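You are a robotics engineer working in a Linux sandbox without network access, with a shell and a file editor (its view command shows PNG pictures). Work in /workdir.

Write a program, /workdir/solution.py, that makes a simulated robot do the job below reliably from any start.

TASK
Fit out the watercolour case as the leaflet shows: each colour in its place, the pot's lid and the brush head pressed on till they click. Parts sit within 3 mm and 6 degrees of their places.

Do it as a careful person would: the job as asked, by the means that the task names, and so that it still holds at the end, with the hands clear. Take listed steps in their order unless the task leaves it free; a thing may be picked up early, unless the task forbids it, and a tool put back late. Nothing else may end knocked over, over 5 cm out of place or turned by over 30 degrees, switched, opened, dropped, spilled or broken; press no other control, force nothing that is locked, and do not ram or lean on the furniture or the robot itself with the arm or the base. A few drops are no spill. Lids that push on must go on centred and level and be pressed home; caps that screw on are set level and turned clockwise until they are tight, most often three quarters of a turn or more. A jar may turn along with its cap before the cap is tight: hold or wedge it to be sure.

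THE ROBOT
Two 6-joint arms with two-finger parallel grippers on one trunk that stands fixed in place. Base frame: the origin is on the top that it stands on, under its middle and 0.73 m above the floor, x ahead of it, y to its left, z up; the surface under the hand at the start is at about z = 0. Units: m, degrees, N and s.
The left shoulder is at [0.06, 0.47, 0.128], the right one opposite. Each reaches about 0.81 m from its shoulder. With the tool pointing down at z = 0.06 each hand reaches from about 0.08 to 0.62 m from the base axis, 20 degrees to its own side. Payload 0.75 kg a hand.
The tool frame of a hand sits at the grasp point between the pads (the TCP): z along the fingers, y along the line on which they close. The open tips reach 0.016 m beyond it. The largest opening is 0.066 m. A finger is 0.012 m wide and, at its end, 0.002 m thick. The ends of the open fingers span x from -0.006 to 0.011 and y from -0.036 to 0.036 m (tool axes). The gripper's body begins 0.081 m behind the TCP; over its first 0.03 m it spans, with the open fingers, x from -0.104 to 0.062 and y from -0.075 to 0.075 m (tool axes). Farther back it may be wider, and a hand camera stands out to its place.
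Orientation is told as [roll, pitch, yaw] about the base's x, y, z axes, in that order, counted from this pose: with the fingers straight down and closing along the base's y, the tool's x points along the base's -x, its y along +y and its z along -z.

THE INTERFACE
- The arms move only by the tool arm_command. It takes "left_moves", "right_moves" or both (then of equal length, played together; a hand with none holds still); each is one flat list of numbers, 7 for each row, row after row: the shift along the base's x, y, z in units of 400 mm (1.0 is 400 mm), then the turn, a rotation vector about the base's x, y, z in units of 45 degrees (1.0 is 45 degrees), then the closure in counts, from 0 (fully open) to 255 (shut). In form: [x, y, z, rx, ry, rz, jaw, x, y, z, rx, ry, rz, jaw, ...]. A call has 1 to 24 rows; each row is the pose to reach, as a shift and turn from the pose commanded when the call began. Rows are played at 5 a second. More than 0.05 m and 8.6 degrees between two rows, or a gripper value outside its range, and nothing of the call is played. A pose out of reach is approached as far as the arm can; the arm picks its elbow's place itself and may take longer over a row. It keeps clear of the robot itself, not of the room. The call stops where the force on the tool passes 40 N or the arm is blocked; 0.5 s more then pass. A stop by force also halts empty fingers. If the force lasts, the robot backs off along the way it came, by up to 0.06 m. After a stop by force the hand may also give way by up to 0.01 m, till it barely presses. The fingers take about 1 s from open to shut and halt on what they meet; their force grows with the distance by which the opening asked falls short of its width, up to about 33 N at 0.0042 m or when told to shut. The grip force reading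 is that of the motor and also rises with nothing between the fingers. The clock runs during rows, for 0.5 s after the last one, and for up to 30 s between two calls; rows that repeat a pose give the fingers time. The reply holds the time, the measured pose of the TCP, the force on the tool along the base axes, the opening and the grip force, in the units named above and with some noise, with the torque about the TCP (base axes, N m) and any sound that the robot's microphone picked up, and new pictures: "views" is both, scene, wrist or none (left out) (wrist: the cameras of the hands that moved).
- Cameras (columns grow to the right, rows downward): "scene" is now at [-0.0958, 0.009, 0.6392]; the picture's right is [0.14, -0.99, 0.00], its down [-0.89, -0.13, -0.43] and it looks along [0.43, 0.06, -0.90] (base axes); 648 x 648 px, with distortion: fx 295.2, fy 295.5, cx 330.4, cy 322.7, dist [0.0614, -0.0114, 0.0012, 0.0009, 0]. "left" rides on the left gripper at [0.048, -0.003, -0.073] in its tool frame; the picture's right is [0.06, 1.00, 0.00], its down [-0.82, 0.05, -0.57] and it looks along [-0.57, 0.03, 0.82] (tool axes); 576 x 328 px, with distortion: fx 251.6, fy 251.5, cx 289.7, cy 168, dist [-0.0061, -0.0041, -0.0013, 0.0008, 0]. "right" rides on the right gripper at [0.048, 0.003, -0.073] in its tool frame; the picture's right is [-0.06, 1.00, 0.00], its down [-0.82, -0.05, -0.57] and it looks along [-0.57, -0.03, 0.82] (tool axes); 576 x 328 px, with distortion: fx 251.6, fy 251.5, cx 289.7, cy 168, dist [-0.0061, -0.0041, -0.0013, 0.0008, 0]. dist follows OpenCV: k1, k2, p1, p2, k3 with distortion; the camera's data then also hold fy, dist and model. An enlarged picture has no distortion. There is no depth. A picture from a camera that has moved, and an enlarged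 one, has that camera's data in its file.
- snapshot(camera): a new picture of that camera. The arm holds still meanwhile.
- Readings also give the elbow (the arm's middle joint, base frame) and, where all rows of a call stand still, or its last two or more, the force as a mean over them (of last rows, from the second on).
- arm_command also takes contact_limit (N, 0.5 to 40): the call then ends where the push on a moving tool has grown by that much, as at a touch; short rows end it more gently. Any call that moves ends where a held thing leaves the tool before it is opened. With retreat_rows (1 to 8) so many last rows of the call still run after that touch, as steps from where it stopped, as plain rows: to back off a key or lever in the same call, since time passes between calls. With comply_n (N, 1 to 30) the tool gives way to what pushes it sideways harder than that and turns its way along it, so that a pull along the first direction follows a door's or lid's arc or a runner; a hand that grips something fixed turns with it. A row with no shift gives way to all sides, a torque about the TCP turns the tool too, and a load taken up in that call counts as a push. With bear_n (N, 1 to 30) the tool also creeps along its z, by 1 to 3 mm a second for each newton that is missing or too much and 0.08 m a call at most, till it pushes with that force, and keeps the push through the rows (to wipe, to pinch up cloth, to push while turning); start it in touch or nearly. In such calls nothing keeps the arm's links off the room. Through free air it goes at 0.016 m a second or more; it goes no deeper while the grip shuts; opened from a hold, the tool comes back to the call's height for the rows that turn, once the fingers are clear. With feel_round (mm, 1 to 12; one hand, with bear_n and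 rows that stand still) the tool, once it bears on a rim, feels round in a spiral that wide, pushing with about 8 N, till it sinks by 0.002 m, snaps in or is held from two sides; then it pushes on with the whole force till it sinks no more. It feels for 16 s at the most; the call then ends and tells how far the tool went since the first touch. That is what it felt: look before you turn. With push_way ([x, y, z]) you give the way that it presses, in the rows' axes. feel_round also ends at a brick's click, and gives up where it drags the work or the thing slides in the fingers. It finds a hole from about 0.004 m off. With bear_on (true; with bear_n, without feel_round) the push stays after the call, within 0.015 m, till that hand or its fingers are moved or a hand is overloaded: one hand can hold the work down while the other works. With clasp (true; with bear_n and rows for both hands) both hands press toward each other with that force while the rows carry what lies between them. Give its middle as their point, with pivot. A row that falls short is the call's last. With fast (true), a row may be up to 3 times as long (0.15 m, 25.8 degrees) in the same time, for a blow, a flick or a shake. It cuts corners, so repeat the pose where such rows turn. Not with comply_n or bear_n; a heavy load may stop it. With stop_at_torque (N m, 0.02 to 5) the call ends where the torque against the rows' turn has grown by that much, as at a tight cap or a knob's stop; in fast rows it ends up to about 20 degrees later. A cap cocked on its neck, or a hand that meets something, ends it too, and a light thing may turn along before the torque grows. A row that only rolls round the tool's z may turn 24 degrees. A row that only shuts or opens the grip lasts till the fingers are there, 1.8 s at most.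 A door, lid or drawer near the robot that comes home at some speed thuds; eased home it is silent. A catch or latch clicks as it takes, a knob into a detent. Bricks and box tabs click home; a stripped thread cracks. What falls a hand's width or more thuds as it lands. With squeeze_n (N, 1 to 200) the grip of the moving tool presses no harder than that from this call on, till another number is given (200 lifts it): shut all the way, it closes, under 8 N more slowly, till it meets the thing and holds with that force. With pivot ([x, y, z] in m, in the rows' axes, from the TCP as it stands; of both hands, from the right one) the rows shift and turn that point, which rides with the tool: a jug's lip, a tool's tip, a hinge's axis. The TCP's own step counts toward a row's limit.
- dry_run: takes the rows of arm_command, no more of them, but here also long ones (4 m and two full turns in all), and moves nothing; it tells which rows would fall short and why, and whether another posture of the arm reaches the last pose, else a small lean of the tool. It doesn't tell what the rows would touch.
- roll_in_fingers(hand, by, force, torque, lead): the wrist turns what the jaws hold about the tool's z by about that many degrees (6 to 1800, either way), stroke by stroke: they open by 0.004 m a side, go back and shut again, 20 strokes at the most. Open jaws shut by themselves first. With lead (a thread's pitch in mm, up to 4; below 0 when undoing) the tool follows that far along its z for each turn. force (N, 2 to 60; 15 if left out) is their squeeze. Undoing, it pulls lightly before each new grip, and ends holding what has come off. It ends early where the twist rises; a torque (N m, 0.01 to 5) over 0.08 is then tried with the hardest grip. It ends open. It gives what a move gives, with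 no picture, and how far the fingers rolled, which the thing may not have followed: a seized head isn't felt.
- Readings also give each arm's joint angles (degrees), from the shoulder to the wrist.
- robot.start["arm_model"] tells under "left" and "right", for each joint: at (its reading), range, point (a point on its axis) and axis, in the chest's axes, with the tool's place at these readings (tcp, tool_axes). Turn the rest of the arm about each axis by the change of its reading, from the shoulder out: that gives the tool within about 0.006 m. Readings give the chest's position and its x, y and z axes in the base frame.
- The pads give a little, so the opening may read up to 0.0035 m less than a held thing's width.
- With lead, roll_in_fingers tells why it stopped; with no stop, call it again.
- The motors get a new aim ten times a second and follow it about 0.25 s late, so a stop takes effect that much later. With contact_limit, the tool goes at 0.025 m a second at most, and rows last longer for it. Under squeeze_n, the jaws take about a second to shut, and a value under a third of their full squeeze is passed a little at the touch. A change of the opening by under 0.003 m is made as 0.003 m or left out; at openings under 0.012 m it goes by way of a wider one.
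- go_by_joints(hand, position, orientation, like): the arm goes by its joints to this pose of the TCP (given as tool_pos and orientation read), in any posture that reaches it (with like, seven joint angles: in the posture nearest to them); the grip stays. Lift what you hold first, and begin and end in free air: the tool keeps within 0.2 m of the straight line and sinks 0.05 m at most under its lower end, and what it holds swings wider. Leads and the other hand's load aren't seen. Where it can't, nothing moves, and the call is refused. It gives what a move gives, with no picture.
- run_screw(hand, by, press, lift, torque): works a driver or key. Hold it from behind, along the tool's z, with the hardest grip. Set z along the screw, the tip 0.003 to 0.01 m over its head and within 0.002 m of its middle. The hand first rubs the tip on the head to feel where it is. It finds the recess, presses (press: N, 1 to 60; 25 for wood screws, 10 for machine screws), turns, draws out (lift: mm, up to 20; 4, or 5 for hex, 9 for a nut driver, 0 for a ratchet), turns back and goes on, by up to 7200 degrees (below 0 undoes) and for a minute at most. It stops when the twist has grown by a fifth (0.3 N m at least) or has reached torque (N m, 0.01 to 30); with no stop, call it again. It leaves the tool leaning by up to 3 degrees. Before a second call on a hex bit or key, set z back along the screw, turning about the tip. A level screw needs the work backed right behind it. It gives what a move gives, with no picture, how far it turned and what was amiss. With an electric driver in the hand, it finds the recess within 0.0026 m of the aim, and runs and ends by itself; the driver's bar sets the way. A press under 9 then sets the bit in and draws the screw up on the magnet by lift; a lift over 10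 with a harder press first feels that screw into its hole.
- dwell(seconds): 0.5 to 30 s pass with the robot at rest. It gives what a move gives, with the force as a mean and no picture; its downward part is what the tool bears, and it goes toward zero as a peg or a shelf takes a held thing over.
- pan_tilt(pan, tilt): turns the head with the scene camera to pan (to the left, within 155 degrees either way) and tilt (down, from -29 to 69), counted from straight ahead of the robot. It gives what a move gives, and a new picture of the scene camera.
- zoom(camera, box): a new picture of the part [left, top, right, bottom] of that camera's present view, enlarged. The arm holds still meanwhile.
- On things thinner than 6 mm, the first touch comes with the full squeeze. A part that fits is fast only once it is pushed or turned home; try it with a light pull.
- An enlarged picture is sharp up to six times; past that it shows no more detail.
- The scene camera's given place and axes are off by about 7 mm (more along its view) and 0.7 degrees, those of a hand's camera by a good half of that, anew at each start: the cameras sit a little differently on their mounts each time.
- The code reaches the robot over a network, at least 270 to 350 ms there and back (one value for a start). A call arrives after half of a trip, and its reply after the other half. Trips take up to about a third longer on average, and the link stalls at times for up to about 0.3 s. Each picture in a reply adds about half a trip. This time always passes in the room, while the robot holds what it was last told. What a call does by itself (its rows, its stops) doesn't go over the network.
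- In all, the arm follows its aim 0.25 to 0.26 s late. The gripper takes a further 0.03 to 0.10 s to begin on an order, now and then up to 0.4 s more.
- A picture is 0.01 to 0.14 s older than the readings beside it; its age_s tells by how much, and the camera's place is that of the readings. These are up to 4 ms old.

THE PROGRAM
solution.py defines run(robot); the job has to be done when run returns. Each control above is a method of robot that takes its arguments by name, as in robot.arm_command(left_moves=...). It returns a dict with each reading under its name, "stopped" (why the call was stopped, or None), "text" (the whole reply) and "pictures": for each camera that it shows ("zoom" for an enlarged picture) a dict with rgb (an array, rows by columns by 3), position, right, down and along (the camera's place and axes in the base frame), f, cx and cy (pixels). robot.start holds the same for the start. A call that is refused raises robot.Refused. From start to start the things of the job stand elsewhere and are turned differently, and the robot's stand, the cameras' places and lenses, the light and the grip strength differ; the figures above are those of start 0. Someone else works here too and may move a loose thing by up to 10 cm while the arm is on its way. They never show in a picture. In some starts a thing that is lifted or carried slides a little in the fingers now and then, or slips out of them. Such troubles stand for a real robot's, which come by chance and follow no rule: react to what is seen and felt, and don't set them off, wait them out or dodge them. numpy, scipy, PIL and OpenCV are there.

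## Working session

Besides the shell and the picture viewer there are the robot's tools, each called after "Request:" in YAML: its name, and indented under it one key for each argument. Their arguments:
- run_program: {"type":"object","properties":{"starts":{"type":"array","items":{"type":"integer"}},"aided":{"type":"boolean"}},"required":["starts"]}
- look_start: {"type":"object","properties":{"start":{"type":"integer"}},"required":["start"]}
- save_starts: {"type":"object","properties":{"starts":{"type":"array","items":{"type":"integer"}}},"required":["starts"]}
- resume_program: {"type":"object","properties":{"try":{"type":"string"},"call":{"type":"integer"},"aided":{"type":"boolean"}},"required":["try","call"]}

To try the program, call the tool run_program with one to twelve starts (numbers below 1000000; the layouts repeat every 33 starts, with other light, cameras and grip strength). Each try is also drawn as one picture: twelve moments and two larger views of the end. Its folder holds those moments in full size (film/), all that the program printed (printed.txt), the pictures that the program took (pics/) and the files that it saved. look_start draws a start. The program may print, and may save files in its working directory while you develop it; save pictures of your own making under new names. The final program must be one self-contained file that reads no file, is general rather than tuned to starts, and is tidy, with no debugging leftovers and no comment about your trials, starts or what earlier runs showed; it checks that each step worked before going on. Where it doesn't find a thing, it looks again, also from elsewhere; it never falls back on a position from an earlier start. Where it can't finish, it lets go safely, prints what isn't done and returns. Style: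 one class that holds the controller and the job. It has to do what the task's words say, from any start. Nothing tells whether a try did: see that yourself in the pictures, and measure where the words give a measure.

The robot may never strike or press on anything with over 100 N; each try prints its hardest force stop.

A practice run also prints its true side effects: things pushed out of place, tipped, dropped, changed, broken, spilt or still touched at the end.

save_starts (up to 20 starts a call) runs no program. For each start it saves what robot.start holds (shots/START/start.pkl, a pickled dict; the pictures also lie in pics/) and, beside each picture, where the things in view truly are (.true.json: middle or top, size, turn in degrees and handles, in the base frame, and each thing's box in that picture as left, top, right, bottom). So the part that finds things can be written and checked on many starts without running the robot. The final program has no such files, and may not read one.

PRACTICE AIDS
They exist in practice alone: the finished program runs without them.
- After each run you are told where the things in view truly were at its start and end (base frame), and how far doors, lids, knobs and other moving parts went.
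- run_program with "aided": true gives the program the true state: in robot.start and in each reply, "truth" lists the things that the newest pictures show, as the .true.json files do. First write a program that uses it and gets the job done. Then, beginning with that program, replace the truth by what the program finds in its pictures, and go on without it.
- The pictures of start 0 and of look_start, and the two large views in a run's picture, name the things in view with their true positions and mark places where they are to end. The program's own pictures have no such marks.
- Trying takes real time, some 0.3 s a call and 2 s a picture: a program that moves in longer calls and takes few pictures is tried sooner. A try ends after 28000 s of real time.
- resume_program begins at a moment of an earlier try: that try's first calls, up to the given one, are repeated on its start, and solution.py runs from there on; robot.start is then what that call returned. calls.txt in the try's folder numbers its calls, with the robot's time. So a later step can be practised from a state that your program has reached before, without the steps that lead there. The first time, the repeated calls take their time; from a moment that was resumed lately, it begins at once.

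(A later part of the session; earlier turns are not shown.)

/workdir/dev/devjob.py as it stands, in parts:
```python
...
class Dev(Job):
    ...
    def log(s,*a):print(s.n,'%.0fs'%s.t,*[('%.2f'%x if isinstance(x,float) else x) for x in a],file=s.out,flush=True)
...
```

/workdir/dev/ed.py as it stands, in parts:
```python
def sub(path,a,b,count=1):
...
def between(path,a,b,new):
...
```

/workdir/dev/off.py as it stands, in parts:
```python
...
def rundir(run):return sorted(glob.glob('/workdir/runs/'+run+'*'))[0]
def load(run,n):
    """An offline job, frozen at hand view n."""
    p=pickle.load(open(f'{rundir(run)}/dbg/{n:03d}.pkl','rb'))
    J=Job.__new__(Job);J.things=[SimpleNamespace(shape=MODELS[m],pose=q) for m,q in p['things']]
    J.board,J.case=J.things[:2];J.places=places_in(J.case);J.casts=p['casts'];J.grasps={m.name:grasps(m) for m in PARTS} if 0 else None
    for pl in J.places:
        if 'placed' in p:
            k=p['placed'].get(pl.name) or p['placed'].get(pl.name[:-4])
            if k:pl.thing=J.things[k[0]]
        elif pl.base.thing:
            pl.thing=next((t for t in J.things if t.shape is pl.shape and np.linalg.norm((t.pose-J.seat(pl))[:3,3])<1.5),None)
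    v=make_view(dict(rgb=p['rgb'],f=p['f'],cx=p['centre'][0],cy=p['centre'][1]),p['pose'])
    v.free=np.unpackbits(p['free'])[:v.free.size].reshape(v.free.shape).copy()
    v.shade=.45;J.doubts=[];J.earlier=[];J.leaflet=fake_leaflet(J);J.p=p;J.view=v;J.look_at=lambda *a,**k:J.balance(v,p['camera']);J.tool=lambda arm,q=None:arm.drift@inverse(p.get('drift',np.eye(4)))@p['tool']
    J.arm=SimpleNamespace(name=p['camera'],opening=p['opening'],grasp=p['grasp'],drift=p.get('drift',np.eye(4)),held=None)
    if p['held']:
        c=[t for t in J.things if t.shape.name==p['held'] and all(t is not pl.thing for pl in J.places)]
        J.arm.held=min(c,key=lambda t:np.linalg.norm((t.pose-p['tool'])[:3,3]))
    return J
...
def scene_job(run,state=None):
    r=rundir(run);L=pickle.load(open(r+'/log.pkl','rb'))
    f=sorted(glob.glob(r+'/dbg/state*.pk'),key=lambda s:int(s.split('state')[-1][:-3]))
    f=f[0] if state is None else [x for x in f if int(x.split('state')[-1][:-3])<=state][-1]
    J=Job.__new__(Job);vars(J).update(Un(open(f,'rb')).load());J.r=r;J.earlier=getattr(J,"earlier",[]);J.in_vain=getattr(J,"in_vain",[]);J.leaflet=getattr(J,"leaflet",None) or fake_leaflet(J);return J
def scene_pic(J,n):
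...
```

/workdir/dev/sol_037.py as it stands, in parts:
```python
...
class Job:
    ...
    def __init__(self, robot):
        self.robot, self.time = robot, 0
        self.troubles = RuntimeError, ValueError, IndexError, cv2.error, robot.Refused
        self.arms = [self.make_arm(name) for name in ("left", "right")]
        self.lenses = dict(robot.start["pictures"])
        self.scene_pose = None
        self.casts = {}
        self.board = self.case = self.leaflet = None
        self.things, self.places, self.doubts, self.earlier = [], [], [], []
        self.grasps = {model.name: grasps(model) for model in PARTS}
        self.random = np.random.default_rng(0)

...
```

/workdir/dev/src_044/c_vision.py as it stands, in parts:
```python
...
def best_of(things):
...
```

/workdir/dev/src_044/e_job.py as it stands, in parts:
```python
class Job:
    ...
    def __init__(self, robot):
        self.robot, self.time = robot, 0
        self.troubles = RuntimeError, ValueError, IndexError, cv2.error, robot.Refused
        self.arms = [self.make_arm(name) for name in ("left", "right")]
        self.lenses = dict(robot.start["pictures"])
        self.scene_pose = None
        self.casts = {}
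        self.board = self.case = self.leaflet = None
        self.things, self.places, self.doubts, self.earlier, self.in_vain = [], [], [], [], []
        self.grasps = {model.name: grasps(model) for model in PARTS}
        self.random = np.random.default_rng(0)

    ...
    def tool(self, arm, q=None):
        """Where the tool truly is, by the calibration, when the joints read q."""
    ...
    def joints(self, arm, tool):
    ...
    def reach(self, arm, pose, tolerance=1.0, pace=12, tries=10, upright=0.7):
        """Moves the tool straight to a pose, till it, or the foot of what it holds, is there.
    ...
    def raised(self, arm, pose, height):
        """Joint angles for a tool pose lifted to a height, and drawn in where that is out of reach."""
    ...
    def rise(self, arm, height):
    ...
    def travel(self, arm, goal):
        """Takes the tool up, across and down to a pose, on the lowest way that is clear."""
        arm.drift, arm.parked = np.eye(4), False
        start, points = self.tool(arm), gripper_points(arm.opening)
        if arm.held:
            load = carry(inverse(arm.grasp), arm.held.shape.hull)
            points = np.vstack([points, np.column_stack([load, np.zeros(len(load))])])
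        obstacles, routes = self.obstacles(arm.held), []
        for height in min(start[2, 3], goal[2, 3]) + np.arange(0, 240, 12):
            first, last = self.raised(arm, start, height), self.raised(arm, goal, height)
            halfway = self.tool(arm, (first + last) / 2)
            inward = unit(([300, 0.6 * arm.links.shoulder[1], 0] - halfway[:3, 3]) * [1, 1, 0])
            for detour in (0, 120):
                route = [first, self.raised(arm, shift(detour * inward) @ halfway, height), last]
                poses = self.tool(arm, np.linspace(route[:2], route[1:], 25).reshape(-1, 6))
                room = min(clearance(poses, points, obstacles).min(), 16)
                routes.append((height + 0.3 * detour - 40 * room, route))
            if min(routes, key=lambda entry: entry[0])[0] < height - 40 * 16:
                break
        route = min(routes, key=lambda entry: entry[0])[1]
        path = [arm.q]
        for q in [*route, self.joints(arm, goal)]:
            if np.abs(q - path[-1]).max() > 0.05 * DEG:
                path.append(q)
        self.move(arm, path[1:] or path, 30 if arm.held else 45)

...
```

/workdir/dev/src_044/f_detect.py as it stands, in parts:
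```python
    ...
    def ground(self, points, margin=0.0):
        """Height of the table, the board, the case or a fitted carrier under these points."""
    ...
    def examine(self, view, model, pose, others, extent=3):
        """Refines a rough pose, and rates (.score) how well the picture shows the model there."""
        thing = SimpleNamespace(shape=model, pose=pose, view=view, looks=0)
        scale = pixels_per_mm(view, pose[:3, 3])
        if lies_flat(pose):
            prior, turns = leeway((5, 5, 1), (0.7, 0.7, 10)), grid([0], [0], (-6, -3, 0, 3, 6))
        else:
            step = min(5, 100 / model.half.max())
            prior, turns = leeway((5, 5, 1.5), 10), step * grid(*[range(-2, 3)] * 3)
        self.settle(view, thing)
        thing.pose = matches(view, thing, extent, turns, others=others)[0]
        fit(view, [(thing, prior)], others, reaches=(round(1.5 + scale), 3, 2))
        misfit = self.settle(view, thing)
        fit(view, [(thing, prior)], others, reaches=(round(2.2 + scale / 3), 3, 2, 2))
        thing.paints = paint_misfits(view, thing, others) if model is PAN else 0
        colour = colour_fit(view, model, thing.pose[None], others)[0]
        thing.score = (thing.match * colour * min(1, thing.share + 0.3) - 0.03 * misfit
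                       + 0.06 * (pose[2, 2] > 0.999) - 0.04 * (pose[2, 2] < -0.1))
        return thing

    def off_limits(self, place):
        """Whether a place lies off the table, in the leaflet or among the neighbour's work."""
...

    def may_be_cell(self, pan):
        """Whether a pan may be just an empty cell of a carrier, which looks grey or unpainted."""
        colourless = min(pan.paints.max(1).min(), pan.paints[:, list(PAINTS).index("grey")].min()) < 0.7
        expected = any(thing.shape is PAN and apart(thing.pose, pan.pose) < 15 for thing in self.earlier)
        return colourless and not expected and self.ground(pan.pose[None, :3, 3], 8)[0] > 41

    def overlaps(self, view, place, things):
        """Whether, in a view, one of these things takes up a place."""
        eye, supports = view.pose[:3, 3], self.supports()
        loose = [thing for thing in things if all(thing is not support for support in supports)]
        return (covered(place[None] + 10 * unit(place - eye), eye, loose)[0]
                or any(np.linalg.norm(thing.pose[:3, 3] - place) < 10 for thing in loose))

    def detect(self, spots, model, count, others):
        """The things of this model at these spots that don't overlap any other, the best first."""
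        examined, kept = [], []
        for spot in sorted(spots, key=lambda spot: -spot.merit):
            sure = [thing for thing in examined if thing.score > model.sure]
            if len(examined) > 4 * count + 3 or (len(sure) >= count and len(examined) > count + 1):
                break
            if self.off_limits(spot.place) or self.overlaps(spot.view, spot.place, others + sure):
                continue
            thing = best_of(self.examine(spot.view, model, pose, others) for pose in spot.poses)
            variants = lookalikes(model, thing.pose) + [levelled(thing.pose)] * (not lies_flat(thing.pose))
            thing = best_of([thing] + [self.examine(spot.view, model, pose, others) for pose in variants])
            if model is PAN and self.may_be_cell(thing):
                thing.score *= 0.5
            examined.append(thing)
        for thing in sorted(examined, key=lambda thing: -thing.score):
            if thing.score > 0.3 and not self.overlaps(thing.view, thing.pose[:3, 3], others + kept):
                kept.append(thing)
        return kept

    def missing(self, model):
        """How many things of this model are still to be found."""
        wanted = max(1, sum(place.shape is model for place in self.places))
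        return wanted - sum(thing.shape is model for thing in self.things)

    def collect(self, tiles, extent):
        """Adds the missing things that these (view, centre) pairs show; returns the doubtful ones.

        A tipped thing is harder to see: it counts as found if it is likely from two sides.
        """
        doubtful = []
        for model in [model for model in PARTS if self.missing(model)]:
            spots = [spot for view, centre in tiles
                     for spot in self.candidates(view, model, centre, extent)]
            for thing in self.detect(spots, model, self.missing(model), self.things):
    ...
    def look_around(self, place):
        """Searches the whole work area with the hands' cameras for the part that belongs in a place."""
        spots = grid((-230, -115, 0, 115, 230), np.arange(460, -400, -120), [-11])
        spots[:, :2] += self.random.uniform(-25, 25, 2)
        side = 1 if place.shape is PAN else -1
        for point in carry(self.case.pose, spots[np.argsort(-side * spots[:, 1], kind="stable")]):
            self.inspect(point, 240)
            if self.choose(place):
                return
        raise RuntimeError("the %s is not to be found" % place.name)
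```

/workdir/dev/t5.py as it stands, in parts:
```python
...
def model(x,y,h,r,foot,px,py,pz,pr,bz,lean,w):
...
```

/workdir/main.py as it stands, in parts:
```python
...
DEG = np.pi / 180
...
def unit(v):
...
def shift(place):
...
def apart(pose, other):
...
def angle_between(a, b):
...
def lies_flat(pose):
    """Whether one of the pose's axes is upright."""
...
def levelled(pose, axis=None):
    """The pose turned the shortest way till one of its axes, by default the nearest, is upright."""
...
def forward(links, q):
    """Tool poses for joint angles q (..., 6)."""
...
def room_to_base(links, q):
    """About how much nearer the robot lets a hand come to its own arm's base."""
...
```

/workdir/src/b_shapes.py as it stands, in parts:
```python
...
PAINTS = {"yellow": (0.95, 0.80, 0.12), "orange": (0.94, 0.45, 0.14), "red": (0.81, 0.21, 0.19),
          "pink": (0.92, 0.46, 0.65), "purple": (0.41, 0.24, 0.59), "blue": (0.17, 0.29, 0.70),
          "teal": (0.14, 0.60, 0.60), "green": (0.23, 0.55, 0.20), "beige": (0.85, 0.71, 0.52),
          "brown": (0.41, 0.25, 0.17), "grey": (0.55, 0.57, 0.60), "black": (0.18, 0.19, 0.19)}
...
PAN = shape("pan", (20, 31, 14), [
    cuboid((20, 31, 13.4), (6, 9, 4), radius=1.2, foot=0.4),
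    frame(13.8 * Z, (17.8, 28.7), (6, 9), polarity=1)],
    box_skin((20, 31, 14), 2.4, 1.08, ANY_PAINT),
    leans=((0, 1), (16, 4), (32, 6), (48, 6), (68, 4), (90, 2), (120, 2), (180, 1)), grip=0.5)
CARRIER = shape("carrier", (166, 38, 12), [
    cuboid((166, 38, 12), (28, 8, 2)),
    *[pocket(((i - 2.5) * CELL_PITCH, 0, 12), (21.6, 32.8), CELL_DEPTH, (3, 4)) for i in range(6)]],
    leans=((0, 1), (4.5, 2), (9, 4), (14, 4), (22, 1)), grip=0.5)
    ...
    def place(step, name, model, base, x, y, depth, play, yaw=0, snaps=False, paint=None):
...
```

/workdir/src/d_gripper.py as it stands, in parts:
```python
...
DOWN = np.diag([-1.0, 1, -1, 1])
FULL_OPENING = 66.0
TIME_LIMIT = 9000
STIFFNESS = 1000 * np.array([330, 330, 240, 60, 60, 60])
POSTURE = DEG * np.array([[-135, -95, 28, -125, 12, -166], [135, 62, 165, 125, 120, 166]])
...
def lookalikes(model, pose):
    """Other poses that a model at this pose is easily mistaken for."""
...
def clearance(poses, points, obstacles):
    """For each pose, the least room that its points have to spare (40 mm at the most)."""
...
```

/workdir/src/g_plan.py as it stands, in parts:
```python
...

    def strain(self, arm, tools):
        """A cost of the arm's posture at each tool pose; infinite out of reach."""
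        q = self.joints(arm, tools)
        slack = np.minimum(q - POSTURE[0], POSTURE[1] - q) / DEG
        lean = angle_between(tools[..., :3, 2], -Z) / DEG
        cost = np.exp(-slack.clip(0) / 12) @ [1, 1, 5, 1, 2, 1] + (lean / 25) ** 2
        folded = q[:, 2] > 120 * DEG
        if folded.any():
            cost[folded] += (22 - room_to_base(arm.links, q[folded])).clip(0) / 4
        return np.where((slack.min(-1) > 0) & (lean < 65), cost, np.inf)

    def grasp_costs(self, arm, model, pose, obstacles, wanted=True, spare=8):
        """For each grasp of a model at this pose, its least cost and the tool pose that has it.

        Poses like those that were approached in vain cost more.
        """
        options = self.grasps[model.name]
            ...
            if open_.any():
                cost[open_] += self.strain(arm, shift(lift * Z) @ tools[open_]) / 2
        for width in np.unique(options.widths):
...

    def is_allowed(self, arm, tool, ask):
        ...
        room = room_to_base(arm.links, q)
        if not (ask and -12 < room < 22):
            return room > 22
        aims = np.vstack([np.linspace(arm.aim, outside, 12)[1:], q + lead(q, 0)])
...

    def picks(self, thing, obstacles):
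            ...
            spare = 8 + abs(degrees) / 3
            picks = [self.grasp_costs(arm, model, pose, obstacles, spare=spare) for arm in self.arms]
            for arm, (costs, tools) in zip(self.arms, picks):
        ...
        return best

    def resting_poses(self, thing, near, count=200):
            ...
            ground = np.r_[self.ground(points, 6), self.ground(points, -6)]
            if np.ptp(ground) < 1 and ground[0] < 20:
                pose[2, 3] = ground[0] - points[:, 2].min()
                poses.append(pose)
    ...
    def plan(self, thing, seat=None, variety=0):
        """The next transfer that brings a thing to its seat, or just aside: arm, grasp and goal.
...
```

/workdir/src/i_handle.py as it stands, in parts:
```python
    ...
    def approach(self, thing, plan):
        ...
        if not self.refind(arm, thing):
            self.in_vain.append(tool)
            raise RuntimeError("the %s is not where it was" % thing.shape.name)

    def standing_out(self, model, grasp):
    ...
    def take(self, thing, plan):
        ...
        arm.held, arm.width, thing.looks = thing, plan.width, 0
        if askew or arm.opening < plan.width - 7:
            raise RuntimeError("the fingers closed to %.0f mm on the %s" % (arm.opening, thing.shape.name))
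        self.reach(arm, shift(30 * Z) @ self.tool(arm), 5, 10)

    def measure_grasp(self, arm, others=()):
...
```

```bash
cd /workdir; sed -n 74,100p runs/050_start54/log.txt | cut -c1-250; sed -n 140,152p runs/050_start54/log.txt | cut -c1-250; cd dev; python3 - <<'P'
from off import *
r=rundir('050_start54');L=pickle.load(open(r+'/log.pkl','rb'))
J=scene_job('050_start54',2000)
a=J.arms[0]
for i,p in enumerate(L['pics']):
    if p['arm']=='left':
        q=p['q']
        if q[2]>135*DEG:print(i,{k:v for k,v in p.items() if k in('n','t')},'q',(q/DEG).round(),'aim',(p['aim']/DEG).round(),'room %.0f aimroom %.0f'%(room_to_base(a.links,q),room_to_base(a.links,p['aim'])),(forward(a.links,q)@TIPS)[:3,3].round(),np.round(p['f']),p['held'])
P
```

```text
56 524s   reg 0.24 0.72 [ 0.82  0.16 -0.82  0.    0.06  0.06] base [ 0.04 -0.    0.08]
57 524s CHECK red pan True 0.81 [ 0.3 -0.3 -0.3 -0.2 -0.1  0.2] red orange 2.83
57 524s state 257
57 524s dry 18 ok [-7, -6, -3] no []
57 524s == plan pink pan left stage 55.31 lean [38. 38.] [194. 454.  10.] [363. 336.  22.]
58 541s refind 0.51 [-1.9  1.   1.   0.2 -0.3  0.2] pink [0.   3.22]
58 556s took 29.80 31.00
58 557s SHORT ["left hand out of reach, approached as far as the arm can: row 2 (row 2: the arm would meet the robot's body; short by 0.02 m and 0.0 degrees)"] [  9.  -2. 141.  -4.  77.  -6.]
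58 557s TROUBLE the left hand can't get there
58 569s STOPPED stopped in row 6 (left hand): the force on the tool passed its limit at 47 N (the readings are from after the stop); the commanded pose is now the measured one
58 569s TROUBLE stopped in row 6 (left hand): the force on the tool passed its limit at 47 N (the readings are from after the stop); the commanded pose is now the measured one
58 578s STOPPED stopped in row 22 (left hand): the force on the tool passed its limit at 46 N (the readings are from after the stop); the commanded pose is now the measured one
58 578s TROUBLE stopped in row 22 (left hand): the force on the tool passed its limit at 46 N (the readings are from after the stop); the commanded pose is now the measured one
58 593s SHORT ["left hand out of reach, approached as far as the arm can: row 20 (row 20: the arm would meet the robot's body; short by 0.016 m and 1.0 degrees)"] [ 50.   6. 151. -42. 101.  74.]
58 593s TROUBLE the left hand can't get there
58 596s HEARD thud
58 599s SHORT ["left hand out of reach, approached as far as the arm can: row 2 (row 2: the arm would meet the robot's body; short by 0.006 m and 0.0 degrees)"] [ 50.   7. 151. -42. 101.  74.]
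58 599s TROUBLE the left hand can't get there
59 660s inspect [226.29 402.66 136.59] []
60 666s inspect [240.76 190.23  19.18] [('pan', 0.65, array([239.98, 190.27,  18.9 ]), np.float64(1.0))]
61 672s inspect [177.84 396.66  10.09] []
62 679s inspect [543.63 235.3   13.35] []
63 694s inspect [539.54  10.37  14.2 ] []
64 708s inspect [217.43  68.26  29.4 ] []
65 715s inspect [200.12  48.07  15.32] []
66 733s inspect [ 538.4  -112.9    13.59] []
68 759s inspect [174.16 394.89  10.18] [('pan', 0.59, array([177.14, 396.73,  10.59]), np.float64(-0.0))]
91 989s survey [('stand', 0.54), ('handle', 0.58), ('pot', 0.61), ('pan', 0.63), ('pan', 0.63), ('pan', 0.57)] missing []
91 989s state 516
91 989s dry 44 ok [-8, -8, -6, -4, -3, -1, 2, 6] no []
91 989s == plan pink pan left stage 52.44 lean [22. 23.] [177. 396.  10.] [333. 341.  22.] SKEW [-0. -0. -0. 24. -0.  0.]
92 1014s refind 0.51 [ 0.3 -0.1  0.2  0.1  0.   0.5] yellow [0. 0.]
92 1027s SHORT ["left hand out of reach, approached as far as the arm can: row 2 (row 2: the arm would meet the robot's body; short by 0.005 m and 1.0 degrees)"] [-31. -18. 148.  -2.  67.  -8.]
92 1027s took 12.60 14.00
92 1027s TROUBLE the left hand can't get there
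93 1040s   grasp 0.57 [ 1.04 -0.56 -5.44  2.12  5.88 -0.31]
93 1042s SHORT ["left hand out of reach, approached as far as the arm can: row 1 (row 1: the arm would meet the robot's body; short by 0.003 m and 1.0 degrees)"] [-102.    5.  163.   85.   65. -164.]
93 1042s TROUBLE the left hand can't get there
94 1051s   grasp 0.49 [-0.02 -0.09 -0.02 -0.23 -0.31  0.19]
94 1055s   lower -3.00 [ 0.31 -0.06  5.68  0.08] -> [-0.12 -0.99  4.45 -0.13 -0.73 -0.2 ] f [-2.  7. 28.]
163 {'t': 540.8} q [ 10.   1. 136.  -3.  77.  -5.] aim [  9.  -0. 136.  -3.  78.  -5.] room 28 aimroom 29 [206. 483.  32.] [ 4.  0. -2.] False
164 {'t': 543.4} q [  9.   1. 141.  -4.  72.  -5.] aim [  9.   0. 141.  -4.  72.  -5.] room 4 aimroom 6 [186. 477.  13.] [ 5.  2. -2.] False
165 {'t': 544.8} q [  9.   2. 141.  -4.  72.  -6.] aim [  8.   2. 140.  -4.  73.  -6.] room 3 aimroom 6 [185. 476.  13.] [-4.  0.  1.] False
166 {'t': 546.6} q [  9.   2. 143.  -4.  69.  -4.] aim [  9.   2. 143.  -4.  69.  -4.] room -4 aimroom -7 [179. 474.   4.] [ 7.  3. 18.] False
167 {'t': 548.0} q [  9.   3. 143.  -4.  70.  -5.] aim [  8.   4. 142.  -4.  70.  -5.] room -6 aimroom -6 [178. 473.   3.] [ 2.  4. 19.] False
168 {'t': 549.4} q [  9.   4. 142.  -4.  70.  -5.] aim [  8.   4. 142.  -4.  70.  -6.] room -6 aimroom -6 [178. 473.   3.] [ 2.  3. 22.] False
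169 {'t': 550.8} q [  9.   4. 142.  -4.  70.  -5.] aim [  8.   5. 142.  -4.  70.  -4.] room -5 aimroom -6 [178. 473.   3.] [ 3.  3. 26.] False
170 {'t': 552.2} q [  9.   4. 142.  -4.  70.  -4.] aim [  8.   4. 142.  -4.  70.  -5.] room -5 aimroom -5 [178. 473.   3.] [ 1.  3. 18.] False
171 {'t': 553.6} q [  9.   4. 142.  -5.  70.  -5.] aim [  8.   4. 142.  -4.  70.  -5.] room -6 aimroom -5 [178. 471.   3.] [ 4. -1. 13.] False
172 {'t': 555.6} q [  9.  -1. 141.  -4.  77.  -6.] aim [  8.  -2. 140.  -4.  77.  -6.] room -3 aimroom 4 [176. 471.  29.] [-0.  1. -5.] True
173 {'t': 556.9} q [  9.  -2. 141.  -4.  77.  -6.] aim [ -1.  13. 120. -35.  69. -42.] room -3 aimroom 140 [175. 472.  32.] [ 0.  0. -4.] True
174 {'t': 558.5} q [  9.  -2. 141.  -4.  77.  -6.] aim [  8.  -2. 141.  -4.  77.  -6.] room -2 aimroom -1 [176. 472.  32.] [-1.  2. -4.] True
175 {'t': 560.5} q [  9.  -7. 139.  -4.  84.  -7.] aim [  8.  -7. 139.  -4.  83.  -7.] room 11 aimroom 12 [179. 473.  60.] [ 1. -0. -4.] True
179 {'t': 578.5} q [-99.  29. 135.  28. 102.  97.] aim [-99.  38. 133.  27.  94.  93.] room 10 aimroom 7 [148. 366.  65.] [-1. -1.  1.] True
180 {'t': 580.0} q [-99.  29. 135.  28. 102.  97.] aim [-99.  28. 135.  28. 102.  97.] room 10 aimroom 12 [148. 366.  65.] [-1. -0. -1.] True
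181 {'t': 582.0} q [-99.  24. 136.  29. 106.  99.] aim [-99.  22. 136.  29. 106.  99.] room 14 aimroom 16 [149. 366.  90.] [ 1. -5. -4.] True
182 {'t': 593.4} q [ 50.   6. 151. -42. 101.  74.] aim [ 50.  39. 153. -34.  77.  98.] room 6 aimroom -74 [196. 417. 120.] [1. 1. 2.] True
183 {'t': 595.0} q [ 50.   6. 151. -42. 101.  74.] aim [ 50.   6. 150. -42. 101.  74.] room 5 aimroom 7 [196. 417. 119.] [0. 2. 2.] True
184 {'t': 596.4} q [ 50.   7. 151. -42. 101.  74.] aim [ 50.   6. 150. -42. 101.  74.] room 5 aimroom 7 [195. 417. 119.] [1. 1. 3.] True
185 {'t': 598.0} q [ 50.   7. 151. -42. 101.  74.] aim [ 50.   6. 150. -42. 101.  74.] room 5 aimroom 7 [195. 416. 119.] [ 2.  1. -1.] False
186 {'t': 599.3} q [ 50.   7. 151. -42. 101.  74.] aim [ 53.   8. 148. -40. 102.  73.] room 4 aimroom 12 [194. 416. 118.] [ 0. -1.  2.] False
187 {'t': 600.9} q [ 50.   7. 151. -42. 101.  74.] aim [ 50.   7. 151. -42. 101.  74.] room 4 aimroom 5 [194. 416. 118.] [-0. -1.  2.] False
188 {'t': 602.2} q [ 50.   7. 151. -41. 101.  73.] aim [ 50.   7. 151. -42. 101.  74.] room 4 aimroom 5 [194. 416. 119.] [ 0. -1. -2.] False
189 {'t': 604.6} q [ 51.  -3. 149. -44. 109.  64.] aim [ 51.  -4. 149. -44. 109.  65.] room 30 aimroom 33 [195. 418. 160.] [ 0. -0. -3.] False
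196 {'t': 672.5} q [-13. -29. 143.  -6.  75. 150.] aim [-12. -30. 143.  -6.  75. 151.] room 30 aimroom 29 [203. 417.  84.] [ 4. -4.  1.] False
197 {'t': 675.9} q [-13. -29. 143.  -6.  75. 150.] aim [-12. -30. 143.  -6.  75. 151.] room 30 aimroom 29 [202. 417.  84.] [ 4. -2. -0.] False
210 {'t': 751.6} q [ -2. -27. 142.  -3.  75. 160.] aim [ -2. -27. 142.  -4.  75. 162.] room 38 aimroom 39 [214. 454.  81.] [4. 2. 1.] False
211 {'t': 754.7} q [ -2. -27. 142.  -3.  75. 160.] aim [ -2. -27. 142.  -4.  75. 162.] room 38 aimroom 39 [213. 454.  81.] [2. 1. 1.] False
212 {'t': 759.3} q [-38.  -8. 139.   3.  76.   3.] aim [-38.  -8. 138.   3.  76.   2.] room 30 aimroom 34 [181. 389.  47.] [-3.  4. -0.] False
213 {'t': 763.5} q [-38.  -8. 138.   3.  76.   3.] aim [-38.  -8. 138.   3.  76.   2.] room 31 aimroom 34 [182. 389.  46.] [-4.  2. -1.] False
215 {'t': 770.5} q [ -23.   -8.  137.   12.   49. -109.] aim [ -22.   -8.  137.   12.   50. -109.] room 87 aimroom 88 [308. 399.  29.] [1. 1. 3.] False
216 {'t': 772.4} q [ -23.   -6.  138.   13.   47. -109.] aim [ -22.   -6.  138.   13.   47. -108.] room 86 aimroom 86 [309. 400.  18.] [ 0. -2.  3.] False
217 {'t': 773.8} q [ -23.   -6.  138.   13.   47. -109.] aim [ -22.   -7.  138.   13.   47. -109.] room 86 aimroom 90 [310. 400.  18.] [ 3. -1. -0.] False
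218 {'t': 775.2} q [ -23.   -6.  138.   13.   46. -109.] aim [ -22.   -7.  138.   13.   47. -109.] room 87 aimroom 90 [310. 400.  18.] [2. 0. 0.] False
219 {'t': 777.2} q [ -23.  -11.  136.   12.   53. -107.] aim [ -22.  -11.  135.   12.   54. -107.] room 92 aimroom 99 [310. 401.  48.] [-0. -2. -4.] True
258 {'t': 878.8} q [-28. -17. 145.  -1.  70.  -4.] aim [-28. -17. 144.  -0.  70.  -6.] room 19 aimroom 21 [179. 403.  44.] [ 4. -3. -0.] False
259 {'t': 881.1} q [-28. -17. 145.  -1.  70.  -4.] aim [-28. -17. 144.  -0.  70.  -6.] room 18 aimroom 21 [179. 403.  44.] [ 4. -2. -0.] False
260 {'t': 882.3} q [-28. -17. 145.  -1.  70.  -4.] aim [-28. -17. 144.  -0.  70.  -6.] room 19 aimroom 21 [180. 403.  44.] [ 2. -2.  1.] False
261 {'t': 884.7} q [-28. -22. 141.  -1.  79.  -5.] aim [-28. -23. 140.  -0.  80.  -6.] room 35 aimroom 41 [179. 404.  82.] [-1. -0. -2.] False
264 {'t': 938.4} q [-14. -29. 143.  -5.  75. 150.] aim [-13. -30. 143.  -6.  75. 151.] room 29 aimroom 30 [201. 419.  83.] [ 4. -0.  2.] False
265 {'t': 941.8} q [-14. -29. 143.  -5.  75. 150.] aim [-13. -30. 143.  -6.  75. 151.] room 29 aimroom 30 [201. 419.  83.] [4. 1. 1.] False
268 {'t': 953.3} q [-22. -26. 141.  -3.  75. 161.] aim [-21. -27. 141.  -3.  75. 162.] room 43 aimroom 43 [205. 405.  82.] [ 3. -2.  0.] False
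269 {'t': 956.8} q [-22. -26. 142.  -3.  75. 161.] aim [-21. -27. 141.  -3.  75. 162.] room 42 aimroom 43 [204. 405.  81.] [ 3. -3.  1.] False
276 {'t': 981.1} q [ -2. -27. 143.  -3.  75. 160.] aim [ -1. -28. 143.  -4.  75. 162.] room 36 aimroom 37 [211. 455.  80.] [ 5. -1.  1.] False
277 {'t': 984.1} q [ -2. -27. 143.  -3.  75. 161.] aim [ -1. -28. 143.  -4.  75. 162.] room 35 aimroom 37 [211. 455.  80.] [ 4. -1. -0.] False
278 {'t': 989.4} q [-27.  -9. 140.  -2.  75.  -4.] aim [-27.  -9. 139.  -2.  76.  -5.] room 26 aimroom 31 [183. 400.  46.] [-3.  4.  1.] False
279 {'t': 1011.6} q [-27.  -9. 139.  -2.  75.  -4.] aim [-27.  -9. 139.  -2.  76.  -5.] room 28 aimroom 31 [185. 398.  46.] [ 0.  0. -1.] False
280 {'t': 1013.5} q [-29. -16. 143.  -1.  71.  -6.] aim [-30. -16. 144.  -1.  71.  -7.] room 22 aimroom 23 [181. 397.  46.] [ 4. -3. -0.] False
281 {'t': 1016.1} q [-29. -13. 148.  -1.  64.  -6.] aim [-30. -13. 148.  -1.  64.  -8.] room 5 aimroom 4 [171. 402.  21.] [2. 1. 3.] False
282 {'t': 1018.1} q [-30. -11. 151.  -1.  59.  -6.] aim [-31. -11. 151.  -1.  59.  -8.] room -6 aimroom -6 [165. 405.   1.] [2. 0. 3.] False
283 {'t': 1019.5} q [-31. -11. 151.  -1.  59.  -7.] aim [-31. -12. 150.  -0.  59.  -9.] room -5 aimroom -2 [165. 403.   2.] [ 3. -0. -1.] False
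284 {'t': 1020.9} q [-31. -11. 151.  -1.  59.  -7.] aim [-31. -12. 150.  -0.  59.  -8.] room -4 aimroom -2 [166. 403.   2.] [ 1. -0.  1.] False
285 {'t': 1022.5} q [-31. -11. 151.  -1.  59.  -7.] aim [-31. -12. 150.  -0.  59.  -8.] room -4 aimroom -2 [166. 403.   2.] [ 2. -1. -0.] False
286 {'t': 1024.5} q [-31. -17. 148.  -2.  66.  -8.] aim [-31. -18. 147.  -0.  67.  -9.] room 4 aimroom 8 [167. 397.  31.] [  1.  -8. -10.] True
287 {'t': 1025.9} q [-31. -18. 148.  -2.  67.  -8.] aim [-31. -18. 148.   0.  68.  -8.] room 4 aimroom 2 [166. 396.  33.] [  1. -14.  -5.] True
288 {'t': 1027.1} q [-31. -18. 148.  -2.  67.  -8.] aim [-30. -17. 148.   1.  68.  -9.] room 3 aimroom -1 [165. 395.  33.] [  3. -11.  -0.] True
289 {'t': 1028.8} q [-31. -18. 148.  -2.  67.  -8.] aim [-31. -18. 148.  -1.  67.  -9.] room 3 aimroom 4 [165. 395.  33.] [  3. -10.   1.] True
290 {'t': 1030.8} q [-31. -21. 145.  -4.  73.  -9.] aim [-31. -22. 145.  -1.  74. -10.] room 9 aimroom 17 [161. 391.  56.] [ -1. -16. -12.] True
291 {'t': 1039.9} q [-102.    5.  163.   87.   65. -165.] aim [-102.    7.  163.   92.   65. -168.] room -19 aimroom -13 [216. 276.  32.] [-2. -2.  2.] True
292 {'t': 1041.6} q [-102.    5.  163.   85.   65. -164.] aim [-102.   20.  159.   93.   72. -170.] room -20 aimroom -14 [217. 283.  31.] [ 0. -1. -4.] True
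293 {'t': 1043.2} q [-102.    5.  163.   85.   65. -164.] aim [-102.    5.  163.   86.   65. -165.] room -21 aimroom -18 [217. 285.  30.] [ 1. -1. -3.] True
294 {'t': 1045.2} q [-103.   -5.  163.   80.   67. -153.] aim [-102.   -4.  162.   81.   67. -154.] room -6 aimroom -1 [217. 284.  59.] [ 2.  0. -5.] True
295 {'t': 1051.2} q [ -97.   22.  140.   56.   83. -163.] aim [ -97.   21.  140.   56.   83. -163.] room 42 aimroom 42 [216. 293.  32.] [-1. -2.  2.] True
296 {'t': 1053.3} q [ -97.   24.  140.   56.   81. -165.] aim [ -97.   23.  139.   56.   81. -165.] room 39 aimroom 43 [216. 293.  21.] [-0.  3.  3.] True
297 {'t': 1055.3} q [ -97.   24.  140.   56.   81. -166.] aim [ -97.   25.  139.   56.   80. -166.] room 39 aimroom 40 [216. 292.  20.] [-2.  7. 28.] True
298 {'t': 1056.7} q [ -97.   24.  140.   56.   81. -166.] aim [ -97.   23.  140.   56.   81. -166.] room 39 aimroom 41 [216. 292.  20.] [ 1.  0. -1.] True
299 {'t': 1058.1} q [ -97.   24.  140.   56.   81. -166.] aim [ -97.   23.  140.   56.   81. -166.] room 39 aimroom 41 [216. 292.  20.] [ 0.  0. -2.] False
300 {'t': 1060.2} q [-101.   24.  137.   52.   84. -164.] aim [-102.   22.  136.   52.   84. -163.] room 50 aimroom 55 [194. 280.  27.] [ 1.  1. -4.] False
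311 {'t': 1150.8} q [-26. -29. 139. -14.  63.  82.] aim [-26. -30. 140. -14.  63.  81.] room 75 aimroom 76 [233. 340. 104.] [ 3. -3.  2.] False
312 {'t': 1161.5} q [-25. -29. 140. -15.  63.  82.] aim [-26. -30. 140. -14.  63.  81.] room 75 aimroom 76 [233. 340. 104.] [ 3. -2.  2.] False
313 {'t': 1164.5} q [-52. -17. 138.   2.  56. 103.] aim [-52. -18. 138.   2.  55. 103.] room 77 aimroom 82 [216. 291.  61.] [-4.  3. -1.] False
314 {'t': 1167.1} q [-52. -13. 141.   2.  49. 103.] aim [-52. -14. 142.   2.  49. 101.] room 68 aimroom 68 [214. 291.  34.] [ 0. -1.  3.] False
315 {'t': 1168.8} q [-52. -11. 143.   2.  46. 103.] aim [-52. -12. 143.   3.  45. 101.] room 66 aimroom 65 [214. 290.  20.] [ 1. -0.  3.] False
316 {'t': 1170.3} q [-52. -11. 143.   2.  45. 102.] aim [-52. -11. 143.   3.  45. 102.] room 67 aimroom 68 [215. 290.  19.] [-0.  0.  2.] False
317 {'t': 1171.7} q [-52. -11. 143.   2.  45. 102.] aim [-52. -12. 143.   2.  45. 102.] room 67 aimroom 69 [216. 290.  19.] [ 2. -3. -2.] False
318 {'t': 1173.2} q [-52. -11. 143.   2.  45. 102.] aim [-52. -12. 143.   2.  45. 102.] room 67 aimroom 69 [216. 290.  19.] [0. 0. 0.] False
319 {'t': 1175.2} q [-51. -16. 140.   2.  53. 103.] aim [-52. -17. 139.   3.  53. 101.] room 71 aimroom 79 [215. 292.  49.] [-1.  0. -4.] True
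334 {'t': 1220.8} q [ -97.    3.  157.   69.   65. -159.] aim [ -97.    3.  157.   69.   65. -159.] room -1 aimroom -0 [222. 305.  28.] [-1. -2.  2.] True
335 {'t': 1222.8} q [ -96.    5.  156.   69.   63. -160.] aim [ -96.    5.  156.   69.   63. -160.] room -2 aimroom 2 [220. 303.  18.] [-1.  3.  2.] True
336 {'t': 1224.2} q [ -96.    5.  156.   69.   63. -159.] aim [ -96.    4.  156.   68.   63. -159.] room -1 aimroom 1 [220. 304.  18.] [-1.  1. -4.] True
337 {'t': 1226.4} q [ -96.    7.  157.   70.   63. -163.] aim [ -96.    7.  157.   70.   62. -163.] room -6 aimroom -7 [221. 305.  12.] [-3. -1. 13.] True
338 {'t': 1227.8} q [ -96.    7.  157.   71.   63. -163.] aim [ -97.    7.  157.   70.   62. -163.] room -6 aimroom -4 [221. 304.  13.] [-2. -0.  1.] True
339 {'t': 1229.2} q [ -96.    7.  157.   71.   63. -163.] aim [ -97.    7.  157.   70.   62. -163.] room -5 aimroom -4 [221. 304.  13.] [ 2. -0. -0.] False
340 {'t': 1230.8} q [-100.    5.  156.   66.   65. -161.] aim [-101.    4.  155.   66.   65. -160.] room -3 aimroom 2 [209. 301.  21.] [ 2.  2. -5.] False
341 {'t': 1232.5} q [-108.    2.  154.   58.   70. -158.] aim [-108.    1.  153.   58.   70. -157.] room 6 aimroom 10 [182. 296.  36.] [ 2.  2. -5.] False
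342 {'t': 1234.0} q [-108.    2.  154.   58.   70. -158.] aim [-108.    1.  153.   58.   70. -157.] room 6 aimroom 10 [182. 295.  37.] [ 0.  1. -3.] False
343 {'t': 1237.7} q [-43. -17. 139.   3.  52. -50.] aim [-42. -18. 138.   3.  53. -49.] room 85 aimroom 92 [240. 312.  57.] [-0. -1. -4.] False
344 {'t': 1240.1} q [-43. -13. 142.   4.  47. -50.] aim [-42. -13. 142.   3.  47. -49.] room 77 aimroom 77 [239. 314.  31.] [ 2. -0.  3.] False
345 {'t': 1241.9} q [-43. -11. 143.   4.  44. -50.] aim [-42. -11. 143.   3.  44. -49.] room 76 aimroom 75 [240. 313.  19.] [ 1. -1.  2.] False
346 {'t': 1243.3} q [-43. -11. 143.   3.  44. -49.] aim [-42. -11. 142.   3.  44. -49.] room 76 aimroom 79 [239. 313.  19.] [-0. -0. -1.] False
347 {'t': 1244.7} q [-43. -11. 143.   3.  44. -50.] aim [-42. -11. 142.   3.  44. -49.] room 76 aimroom 79 [240. 313.  19.] [ 1. -3. -0.] False
348 {'t': 1246.7} q [-43. -16. 140.   3.  51. -49.] aim [-43. -16. 139.   3.  52. -49.] room 83 aimroom 89 [240. 313.  49.] [-0. -0. -5.] True
466 {'t': 1532.8} q [-57. -24. 148.   3.  52. -42.] aim [-56. -24. 148.   2.  53. -42.] room 39 aimroom 40 [169. 313.  43.] [ 2. -4. -0.] False
467 {'t': 1535.2} q [-57. -20. 151.   4.  45. -43.] aim [-57. -20. 151.   4.  45. -43.] room 34 aimroom 33 [170. 313.  19.] [1. 1. 3.] False
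468 {'t': 1536.6} q [-57. -20. 151.   3.  45. -42.] aim [-57. -20. 151.   3.  45. -42.] room 34 aimroom 36 [170. 313.  19.] [-0.  0.  0.] False
469 {'t': 1538.4} q [-57. -18. 152.   4.  42. -43.] aim [-57. -17. 152.   3.  42. -43.] room 32 aimroom 31 [169. 312.   6.] [2. 0. 2.] False
470 {'t': 1539.8} q [-57. -18. 152.   4.  42. -44.] aim [-57. -18. 152.   3.  42. -43.] room 32 aimroom 34 [169. 313.   6.] [-0.  2. -0.] False
471 {'t': 1541.4} q [-57. -18. 152.   4.  41. -43.] aim [-57. -18. 152.   3.  42. -43.] room 32 aimroom 34 [169. 312.   6.] [ 0.  0. -1.] False
472 {'t': 1543.4} q [-57. -23. 149.   3.  50. -42.] aim [-57. -24. 148.   3.  50. -43.] room 38 aimroom 44 [169. 312.  36.] [-0. -0. -4.] True
```

```bash
cd /workdir; cp -r src dev/src_050; PYTHONPATH=dev python3 - <<'P'
from ed import *
# near the base
between('src/e_job.py','    def raised(self','    def rise(self','''    def raised(self, arm, pose, height):
        """Joint angles for a tool pose lifted to a height, and kept within reach and off the base."""
        pose = shift(max(height - pose[2, 3], 0) * Z) @ pose
        inward = unit((arm.links.shoulder - pose[:3, 3]) * [1, 1, 0])
        q = self.joints(arm, shift(np.outer(sorted(range(-100, 200, 4), key=abs), inward)) @ pose)
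        return q[np.argmax((q[:, 2] > POSTURE[0, 2] - 4 * DEG) & (room_to_base(arm.links, q) > ELBOW_ROOM))]

''')
P
sed -n '/def raised/,/def travel/p' src/e_job.py; cat dev/ed.py
```

```text
    def raised(self, arm, pose, height):
        """Joint angles for a tool pose lifted to a height, and kept within reach and off the base."""
        pose = shift(max(height - pose[2, 3], 0) * Z) @ pose
        inward = unit((arm.links.shoulder - pose[:3, 3]) * [1, 1, 0])
        q = self.joints(arm, shift(np.outer(sorted(range(-100, 200, 4), key=abs), inward)) @ pose)
        return q[np.argmax((q[:, 2] > POSTURE[0, 2] - 4 * DEG) & (room_to_base(arm.links, q) > ELBOW_ROOM))]

    def rise(self, arm, height):
        tool = self.tool(arm)
        self.move(arm, self.raised(arm, tool, tool[2, 3] + height), 8)

    def travel(self, arm, goal):
def sub(path,a,b,count=1):
    path='/workdir/'+path;s=open(path).read();assert a in s,(path,a);open(path,'w').write(s.replace(a,b) if count==0 else s.replace(a,b,count))
def between(path,a,b,new):
    path='/workdir/'+path;s=open(path).read();i=s.index(a);j=s.index(b,i) if b else len(s);open(path,'w').write(s[:i]+new+s[j:])
```

```bash
cd /workdir; PYTHONPATH=dev python3 - <<'P'
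from ed import *
sub('src/e_job.py','(room_to_base(arm.links, q) > ELBOW_ROOM))]','(room_to_base(arm.links, q) > BASE_ROOM))]')
sub('src/d_gripper.py','FULL_OPENING = 66.0\n','FULL_OPENING = 66.0\nBASE_ROOM = 22\n')
sub('src/e_job.py','''                poses = self.tool(arm, np.linspace(route[:2], route[1:], 25).reshape(-1, 6))
                room = min(clearance(poses, points, obstacles).min(), 16)
''','''                way = np.linspace(route[:2], route[1:], 25).reshape(-1, 6)
                room = min(clearance(self.tool(arm, way), points, obstacles).min(),
                           room_to_base(arm.links, way).min() - 4, 16)
''')
between('src/g_plan.py','    def strain(self','    def grasp_costs','''    def strain(self, arm, tools, tight=False):
        """A cost of the arm's posture at each tool pose.

        It is infinite out of reach and, unless tight spots are allowed, close to the arm's base.
        """
        q = self.joints(arm, tools)
        slack = np.minimum(q - POSTURE[0], POSTURE[1] - q) / DEG
        lean = angle_between(tools[..., :3, 2], -Z) / DEG
        cost = np.exp(-slack.clip(0) / 12) @ [20, 1, 5, 1, 2, 1] + (lean / 25) ** 2
        folded = q[:, 2] > 120 * DEG
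        if folded.any():
            lack = BASE_ROOM - room_to_base(arm.links, q[folded])
            cost[folded] += lack.clip(0) / 4 if tight else np.where(lack > -10, np.inf, 0)
        return np.where((slack.min(-1) > 0) & (lean < 65), cost, np.inf)

''')
sub('src/g_plan.py','obstacles, wanted=True, spare=8):','obstacles, wanted=True, spare=8, tight=False):')
sub('src/g_plan.py','@ tools[open_]) / 2','@ tools[open_], tight) / 2')
sub('src/g_plan.py','''not (ask and -12 < room < 22):
            return room > 22''','''not (ask and -12 < room < BASE_ROOM):
            return room > BASE_ROOM''')
sub('src/g_plan.py','self.grasp_costs(arm, model, pose, obstacles, spare=spare) for arm in self.arms]','self.grasp_costs(arm, model, pose, obstacles, True, spare, True) for arm in self.arms]')
sub('src/g_plan.py','''            if np.ptp(ground) < 1 and ground[0] < 20:
''','''            off_base = min(np.linalg.norm((pose[:3, 3] - arm.links.shoulder)[:2]) for arm in self.arms) > 200
            if off_base and np.ptp(ground) < 1 and ground[0] < 20:
''')
sub('src/i_handle.py','''        self.reach(arm, shift(30 * Z) @ self.tool(arm), 5, 10)
''','''        self.reach(arm, self.tool(arm, self.raised(arm, self.tool(arm), tool[2, 3] + 30)), 5, 10)
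''')
# ghosts
sub('src/e_job.py','''        self.things, self.places, self.doubts, self.earlier, self.in_vain = [], [], [], [], []
''','''        self.things, self.places, self.doubts, self.earlier = [], [], [], []
        self.in_vain, self.missed = [], []
''')
between('src/f_detect.py','    def may_be_cell','    def overlaps','''    def may_be_cell(self, pan):
        """Whether a pan may be just an empty cell of a carrier, which looks grey or unpainted."""
        colourless = min(pan.paints.max(1).min(), pan.paints[:, list(PAINTS).index("grey")].min()) < 0.7
        expected = any(thing.shape is PAN and apart(thing.pose, pan.pose) < 15 for thing in self.earlier)
        return colourless and not expected and self.ground(pan.pose[None, :3, 3], 8)[0] > 41

    def may_be_twin(self, model, place):
        """Whether a carrier seen at a place may be just the one that is fitted below it."""
        return model is CARRIER and self.ground(place[None], 8)[0] > 41

''')
between('src/f_detect.py','    def detect(self','    def missing','''    def detect(self, spots, model, count, others):
        """The things of this model at these spots that don't overlap any other, the best first.

        Spots that have been examined give way to others, and so do those where a hand found nothing.
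        """
        examined, kept, spots = [], [], list(spots)
        missed = [pose for shape, pose in self.missed if shape is model]

        def count_near(place, poses):
            return sum(np.linalg.norm(pose[:3, 3] - place) < 0.6 * model.half.max() + 5 for pose in poses)

        def promise(spot):
            repeats = count_near(spot.place, [thing.pose for thing in examined] + missed)
            return spot.merit * 0.9 ** (repeats + 3 * self.may_be_twin(model, spot.place))

        while spots:
            sure = [thing for thing in examined if thing.score > model.sure]
            if len(examined) > 4 * count + 3 or (len(sure) >= count and len(examined) > count + 1):
                break
            spot = spots.pop(np.argmax([promise(spot) for spot in spots]))
            if self.off_limits(spot.place) or self.overlaps(spot.view, spot.place, others + sure):
                continue
            thing = best_of(self.examine(spot.view, model, pose, others) for pose in spot.poses)
            variants = lookalikes(model, thing.pose) + [levelled(thing.pose)] * (not lies_flat(thing.pose))
            thing = best_of([thing] + [self.examine(spot.view, model, pose, others) for pose in variants])
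            if count_near(thing.pose[:3, 3], missed) > 2 or (model is PAN and self.may_be_cell(thing)):
                thing.score *= 0.5
            examined.append(thing)
        for thing in sorted(examined, key=lambda thing: -thing.score):
            if thing.score > 0.3 and not self.overlaps(thing.view, thing.pose[:3, 3], others + kept):
                kept.append(thing)
        return kept

''')
sub('src/f_detect.py','''                       + 0.06 * (pose[2, 2] > 0.999) - 0.04 * (pose[2, 2] < -0.1))
''','''                       + 0.06 * (pose[2, 2] > 0.999) - 0.04 * (pose[2, 2] < -0.1)
                       - 0.15 * self.may_be_twin(model, thing.pose[:3, 3]))
''')
sub('src/f_detect.py','''        raise RuntimeError("the %s is not to be found" % place.name)''','''        self.missed = []
        raise RuntimeError("the %s is not to be found" % place.name)''')
sub('src/i_handle.py','''            self.in_vain.append(tool)
''','''            self.in_vain.append(tool)
            self.missed.append((thing.shape, thing.pose))
''')
sub('src/i_handle.py','''        if askew or arm.opening < plan.width - 7:
''','''        if arm.opening < plan.width - 7:
            self.missed.append((thing.shape, thing.pose))
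        if askew or arm.opening < plan.width - 7:
''')
P
./build.sh; grep -n "sure\|def is_likely" -A0 src/b_shapes.py src/c_vision.py | head -20; sed -n '/def is_likely/,/^def /p' src/c_vision.py
sed -i 's/J.in_vain=getattr(J,"in_vain",\[\]);/J.in_vain=getattr(J,"in_vain",[]);J.missed=getattr(J,"missed",[]);/; s/J.doubts=\[\];J.earlier=\[\];/J.doubts=[];J.earlier=[];J.missed=[];/' dev/off.py; cd dev; time python3 t31.py 050_start60 136
```

```text
src/b_shapes.py:111:          sure=0.6, squeeze=200):
--
src/b_shapes.py:115:    gripped on its axis, grip above its middle, and counts as found from a score of sure on.
--
src/b_shapes.py:125:                           is_round=is_round, leans=leans, grip=grip, sure=sure, squeeze=squeeze)
--
src/b_shapes.py:174:              leans=((0, 1), (14, 4), (28, 6), (42, 4), (90, 2)), grip=3, sure=0.48, squeeze=4)
--
src/b_shapes.py:185:    True, ((0, 1), (14, 1), (28, 1), (42, 1)), grip=-2, sure=0.5)
--
src/b_shapes.py:191:    True, ((0, 1), (5, 1), (72, 1), (90, 1), (108, 1)), grip=3, sure=0.45)
--
src/b_shapes.py:200:               for out in (X, Y, -X, -Y)], sure=0.42)
--
src/c_vision.py:290:def is_likely(thing):
src/c_vision.py:291:    return thing.score > thing.shape.sure - 0.16
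def is_likely(thing):
    return thing.score > thing.shape.sure - 0.16
[(array([433., 125.,  14.]), 0.75), (array([214., 121.,  14.]), 0.67), (array([433.,  95.,  14.]), 0.65), (array([433., 155.,  14.]), 0.65), (array([199., 118.,  14.]), 0.62), (array([217., 148.,  14.]), 0.59), (array([235., 118.,  14.]), 0.59), (array([199.,  94.,  14.]), 0.57)]
0.72 [ 488. -100.   19.    0.    1.   91.] 0.66 0.75
0.52 [402. 119.  52.  -1.   2.  88.] 0.62 1.00
0.49 [211. 118.  20.  -3.   1.  88.] 0.43 0.86
14 [ 493. -100.   14.] 0.53 0.72 [ 488. -100.   19.    0.    1.   91.] 0.75
18 [ 493. -124.   14.] 0.49 0.72 [ 488. -100.   19.    0.    1.   91.] 0.74
19 [ 505. -100.   14.] 0.49 0.67 [487. -74.  19.  -2.   1. -89.] 0.62
36 [493. -79.  14.] 0.46 0.72 [ 487. -100.   19.    0.    1.   91.] 0.75
43 [ 505. -127.   14.] 0.45 0.72 [ 487. -100.   19.   -1.    0.  -89.] 0.75
63 [508. -70.  14.] 0.42 0.58 [ 488. -100.   19.    1.    2.   91.] 0.51
100 [535. -85.  14.] 0.39 0.28 [548. -79.   6.   0.   0.  89.] 0.74
115 [ 535. -103.   14.] 0.37 0.37 [ 536. -104.    6.    0.    0.   93.] 0.73
128 [ 529. -115.   14.] 0.37 0.38 [ 535. -119.    6.   -0.   -0.   91.] 0.76
[(433, 125, 0.75), (214, 121, 0.67), (433, 95, 0.65), (433, 155, 0.65), (199, 118, 0.62), (217, 148, 0.59), (235, 118, 0.59), (199, 94, 0.57), (433, 179, 0.57), (214, 91, 0.57), (430, 71, 0.56), (217, 172, 0.54), (199, 67, 0.54), (235, 94, 0.54), (493, -100, 0.53), (199, 145, 0.51), (397, 131, 0.51), (535, -37, 0.49), (493, -124, 0.49), (505, -100, 0.49), (238, 67, 0.49), (535, -16, 0.49), (199, 40, 0.49), (235, 145, 0.49), (556, 83, 0.48), (535, -58, 0.48), (430, 50, 0.48), (556, 56, 0.48), (556, 35, 0.47), (538, 14, 0.47)]
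real	0m6.844s
user	0m6.572s
sys	0m0.260s
```

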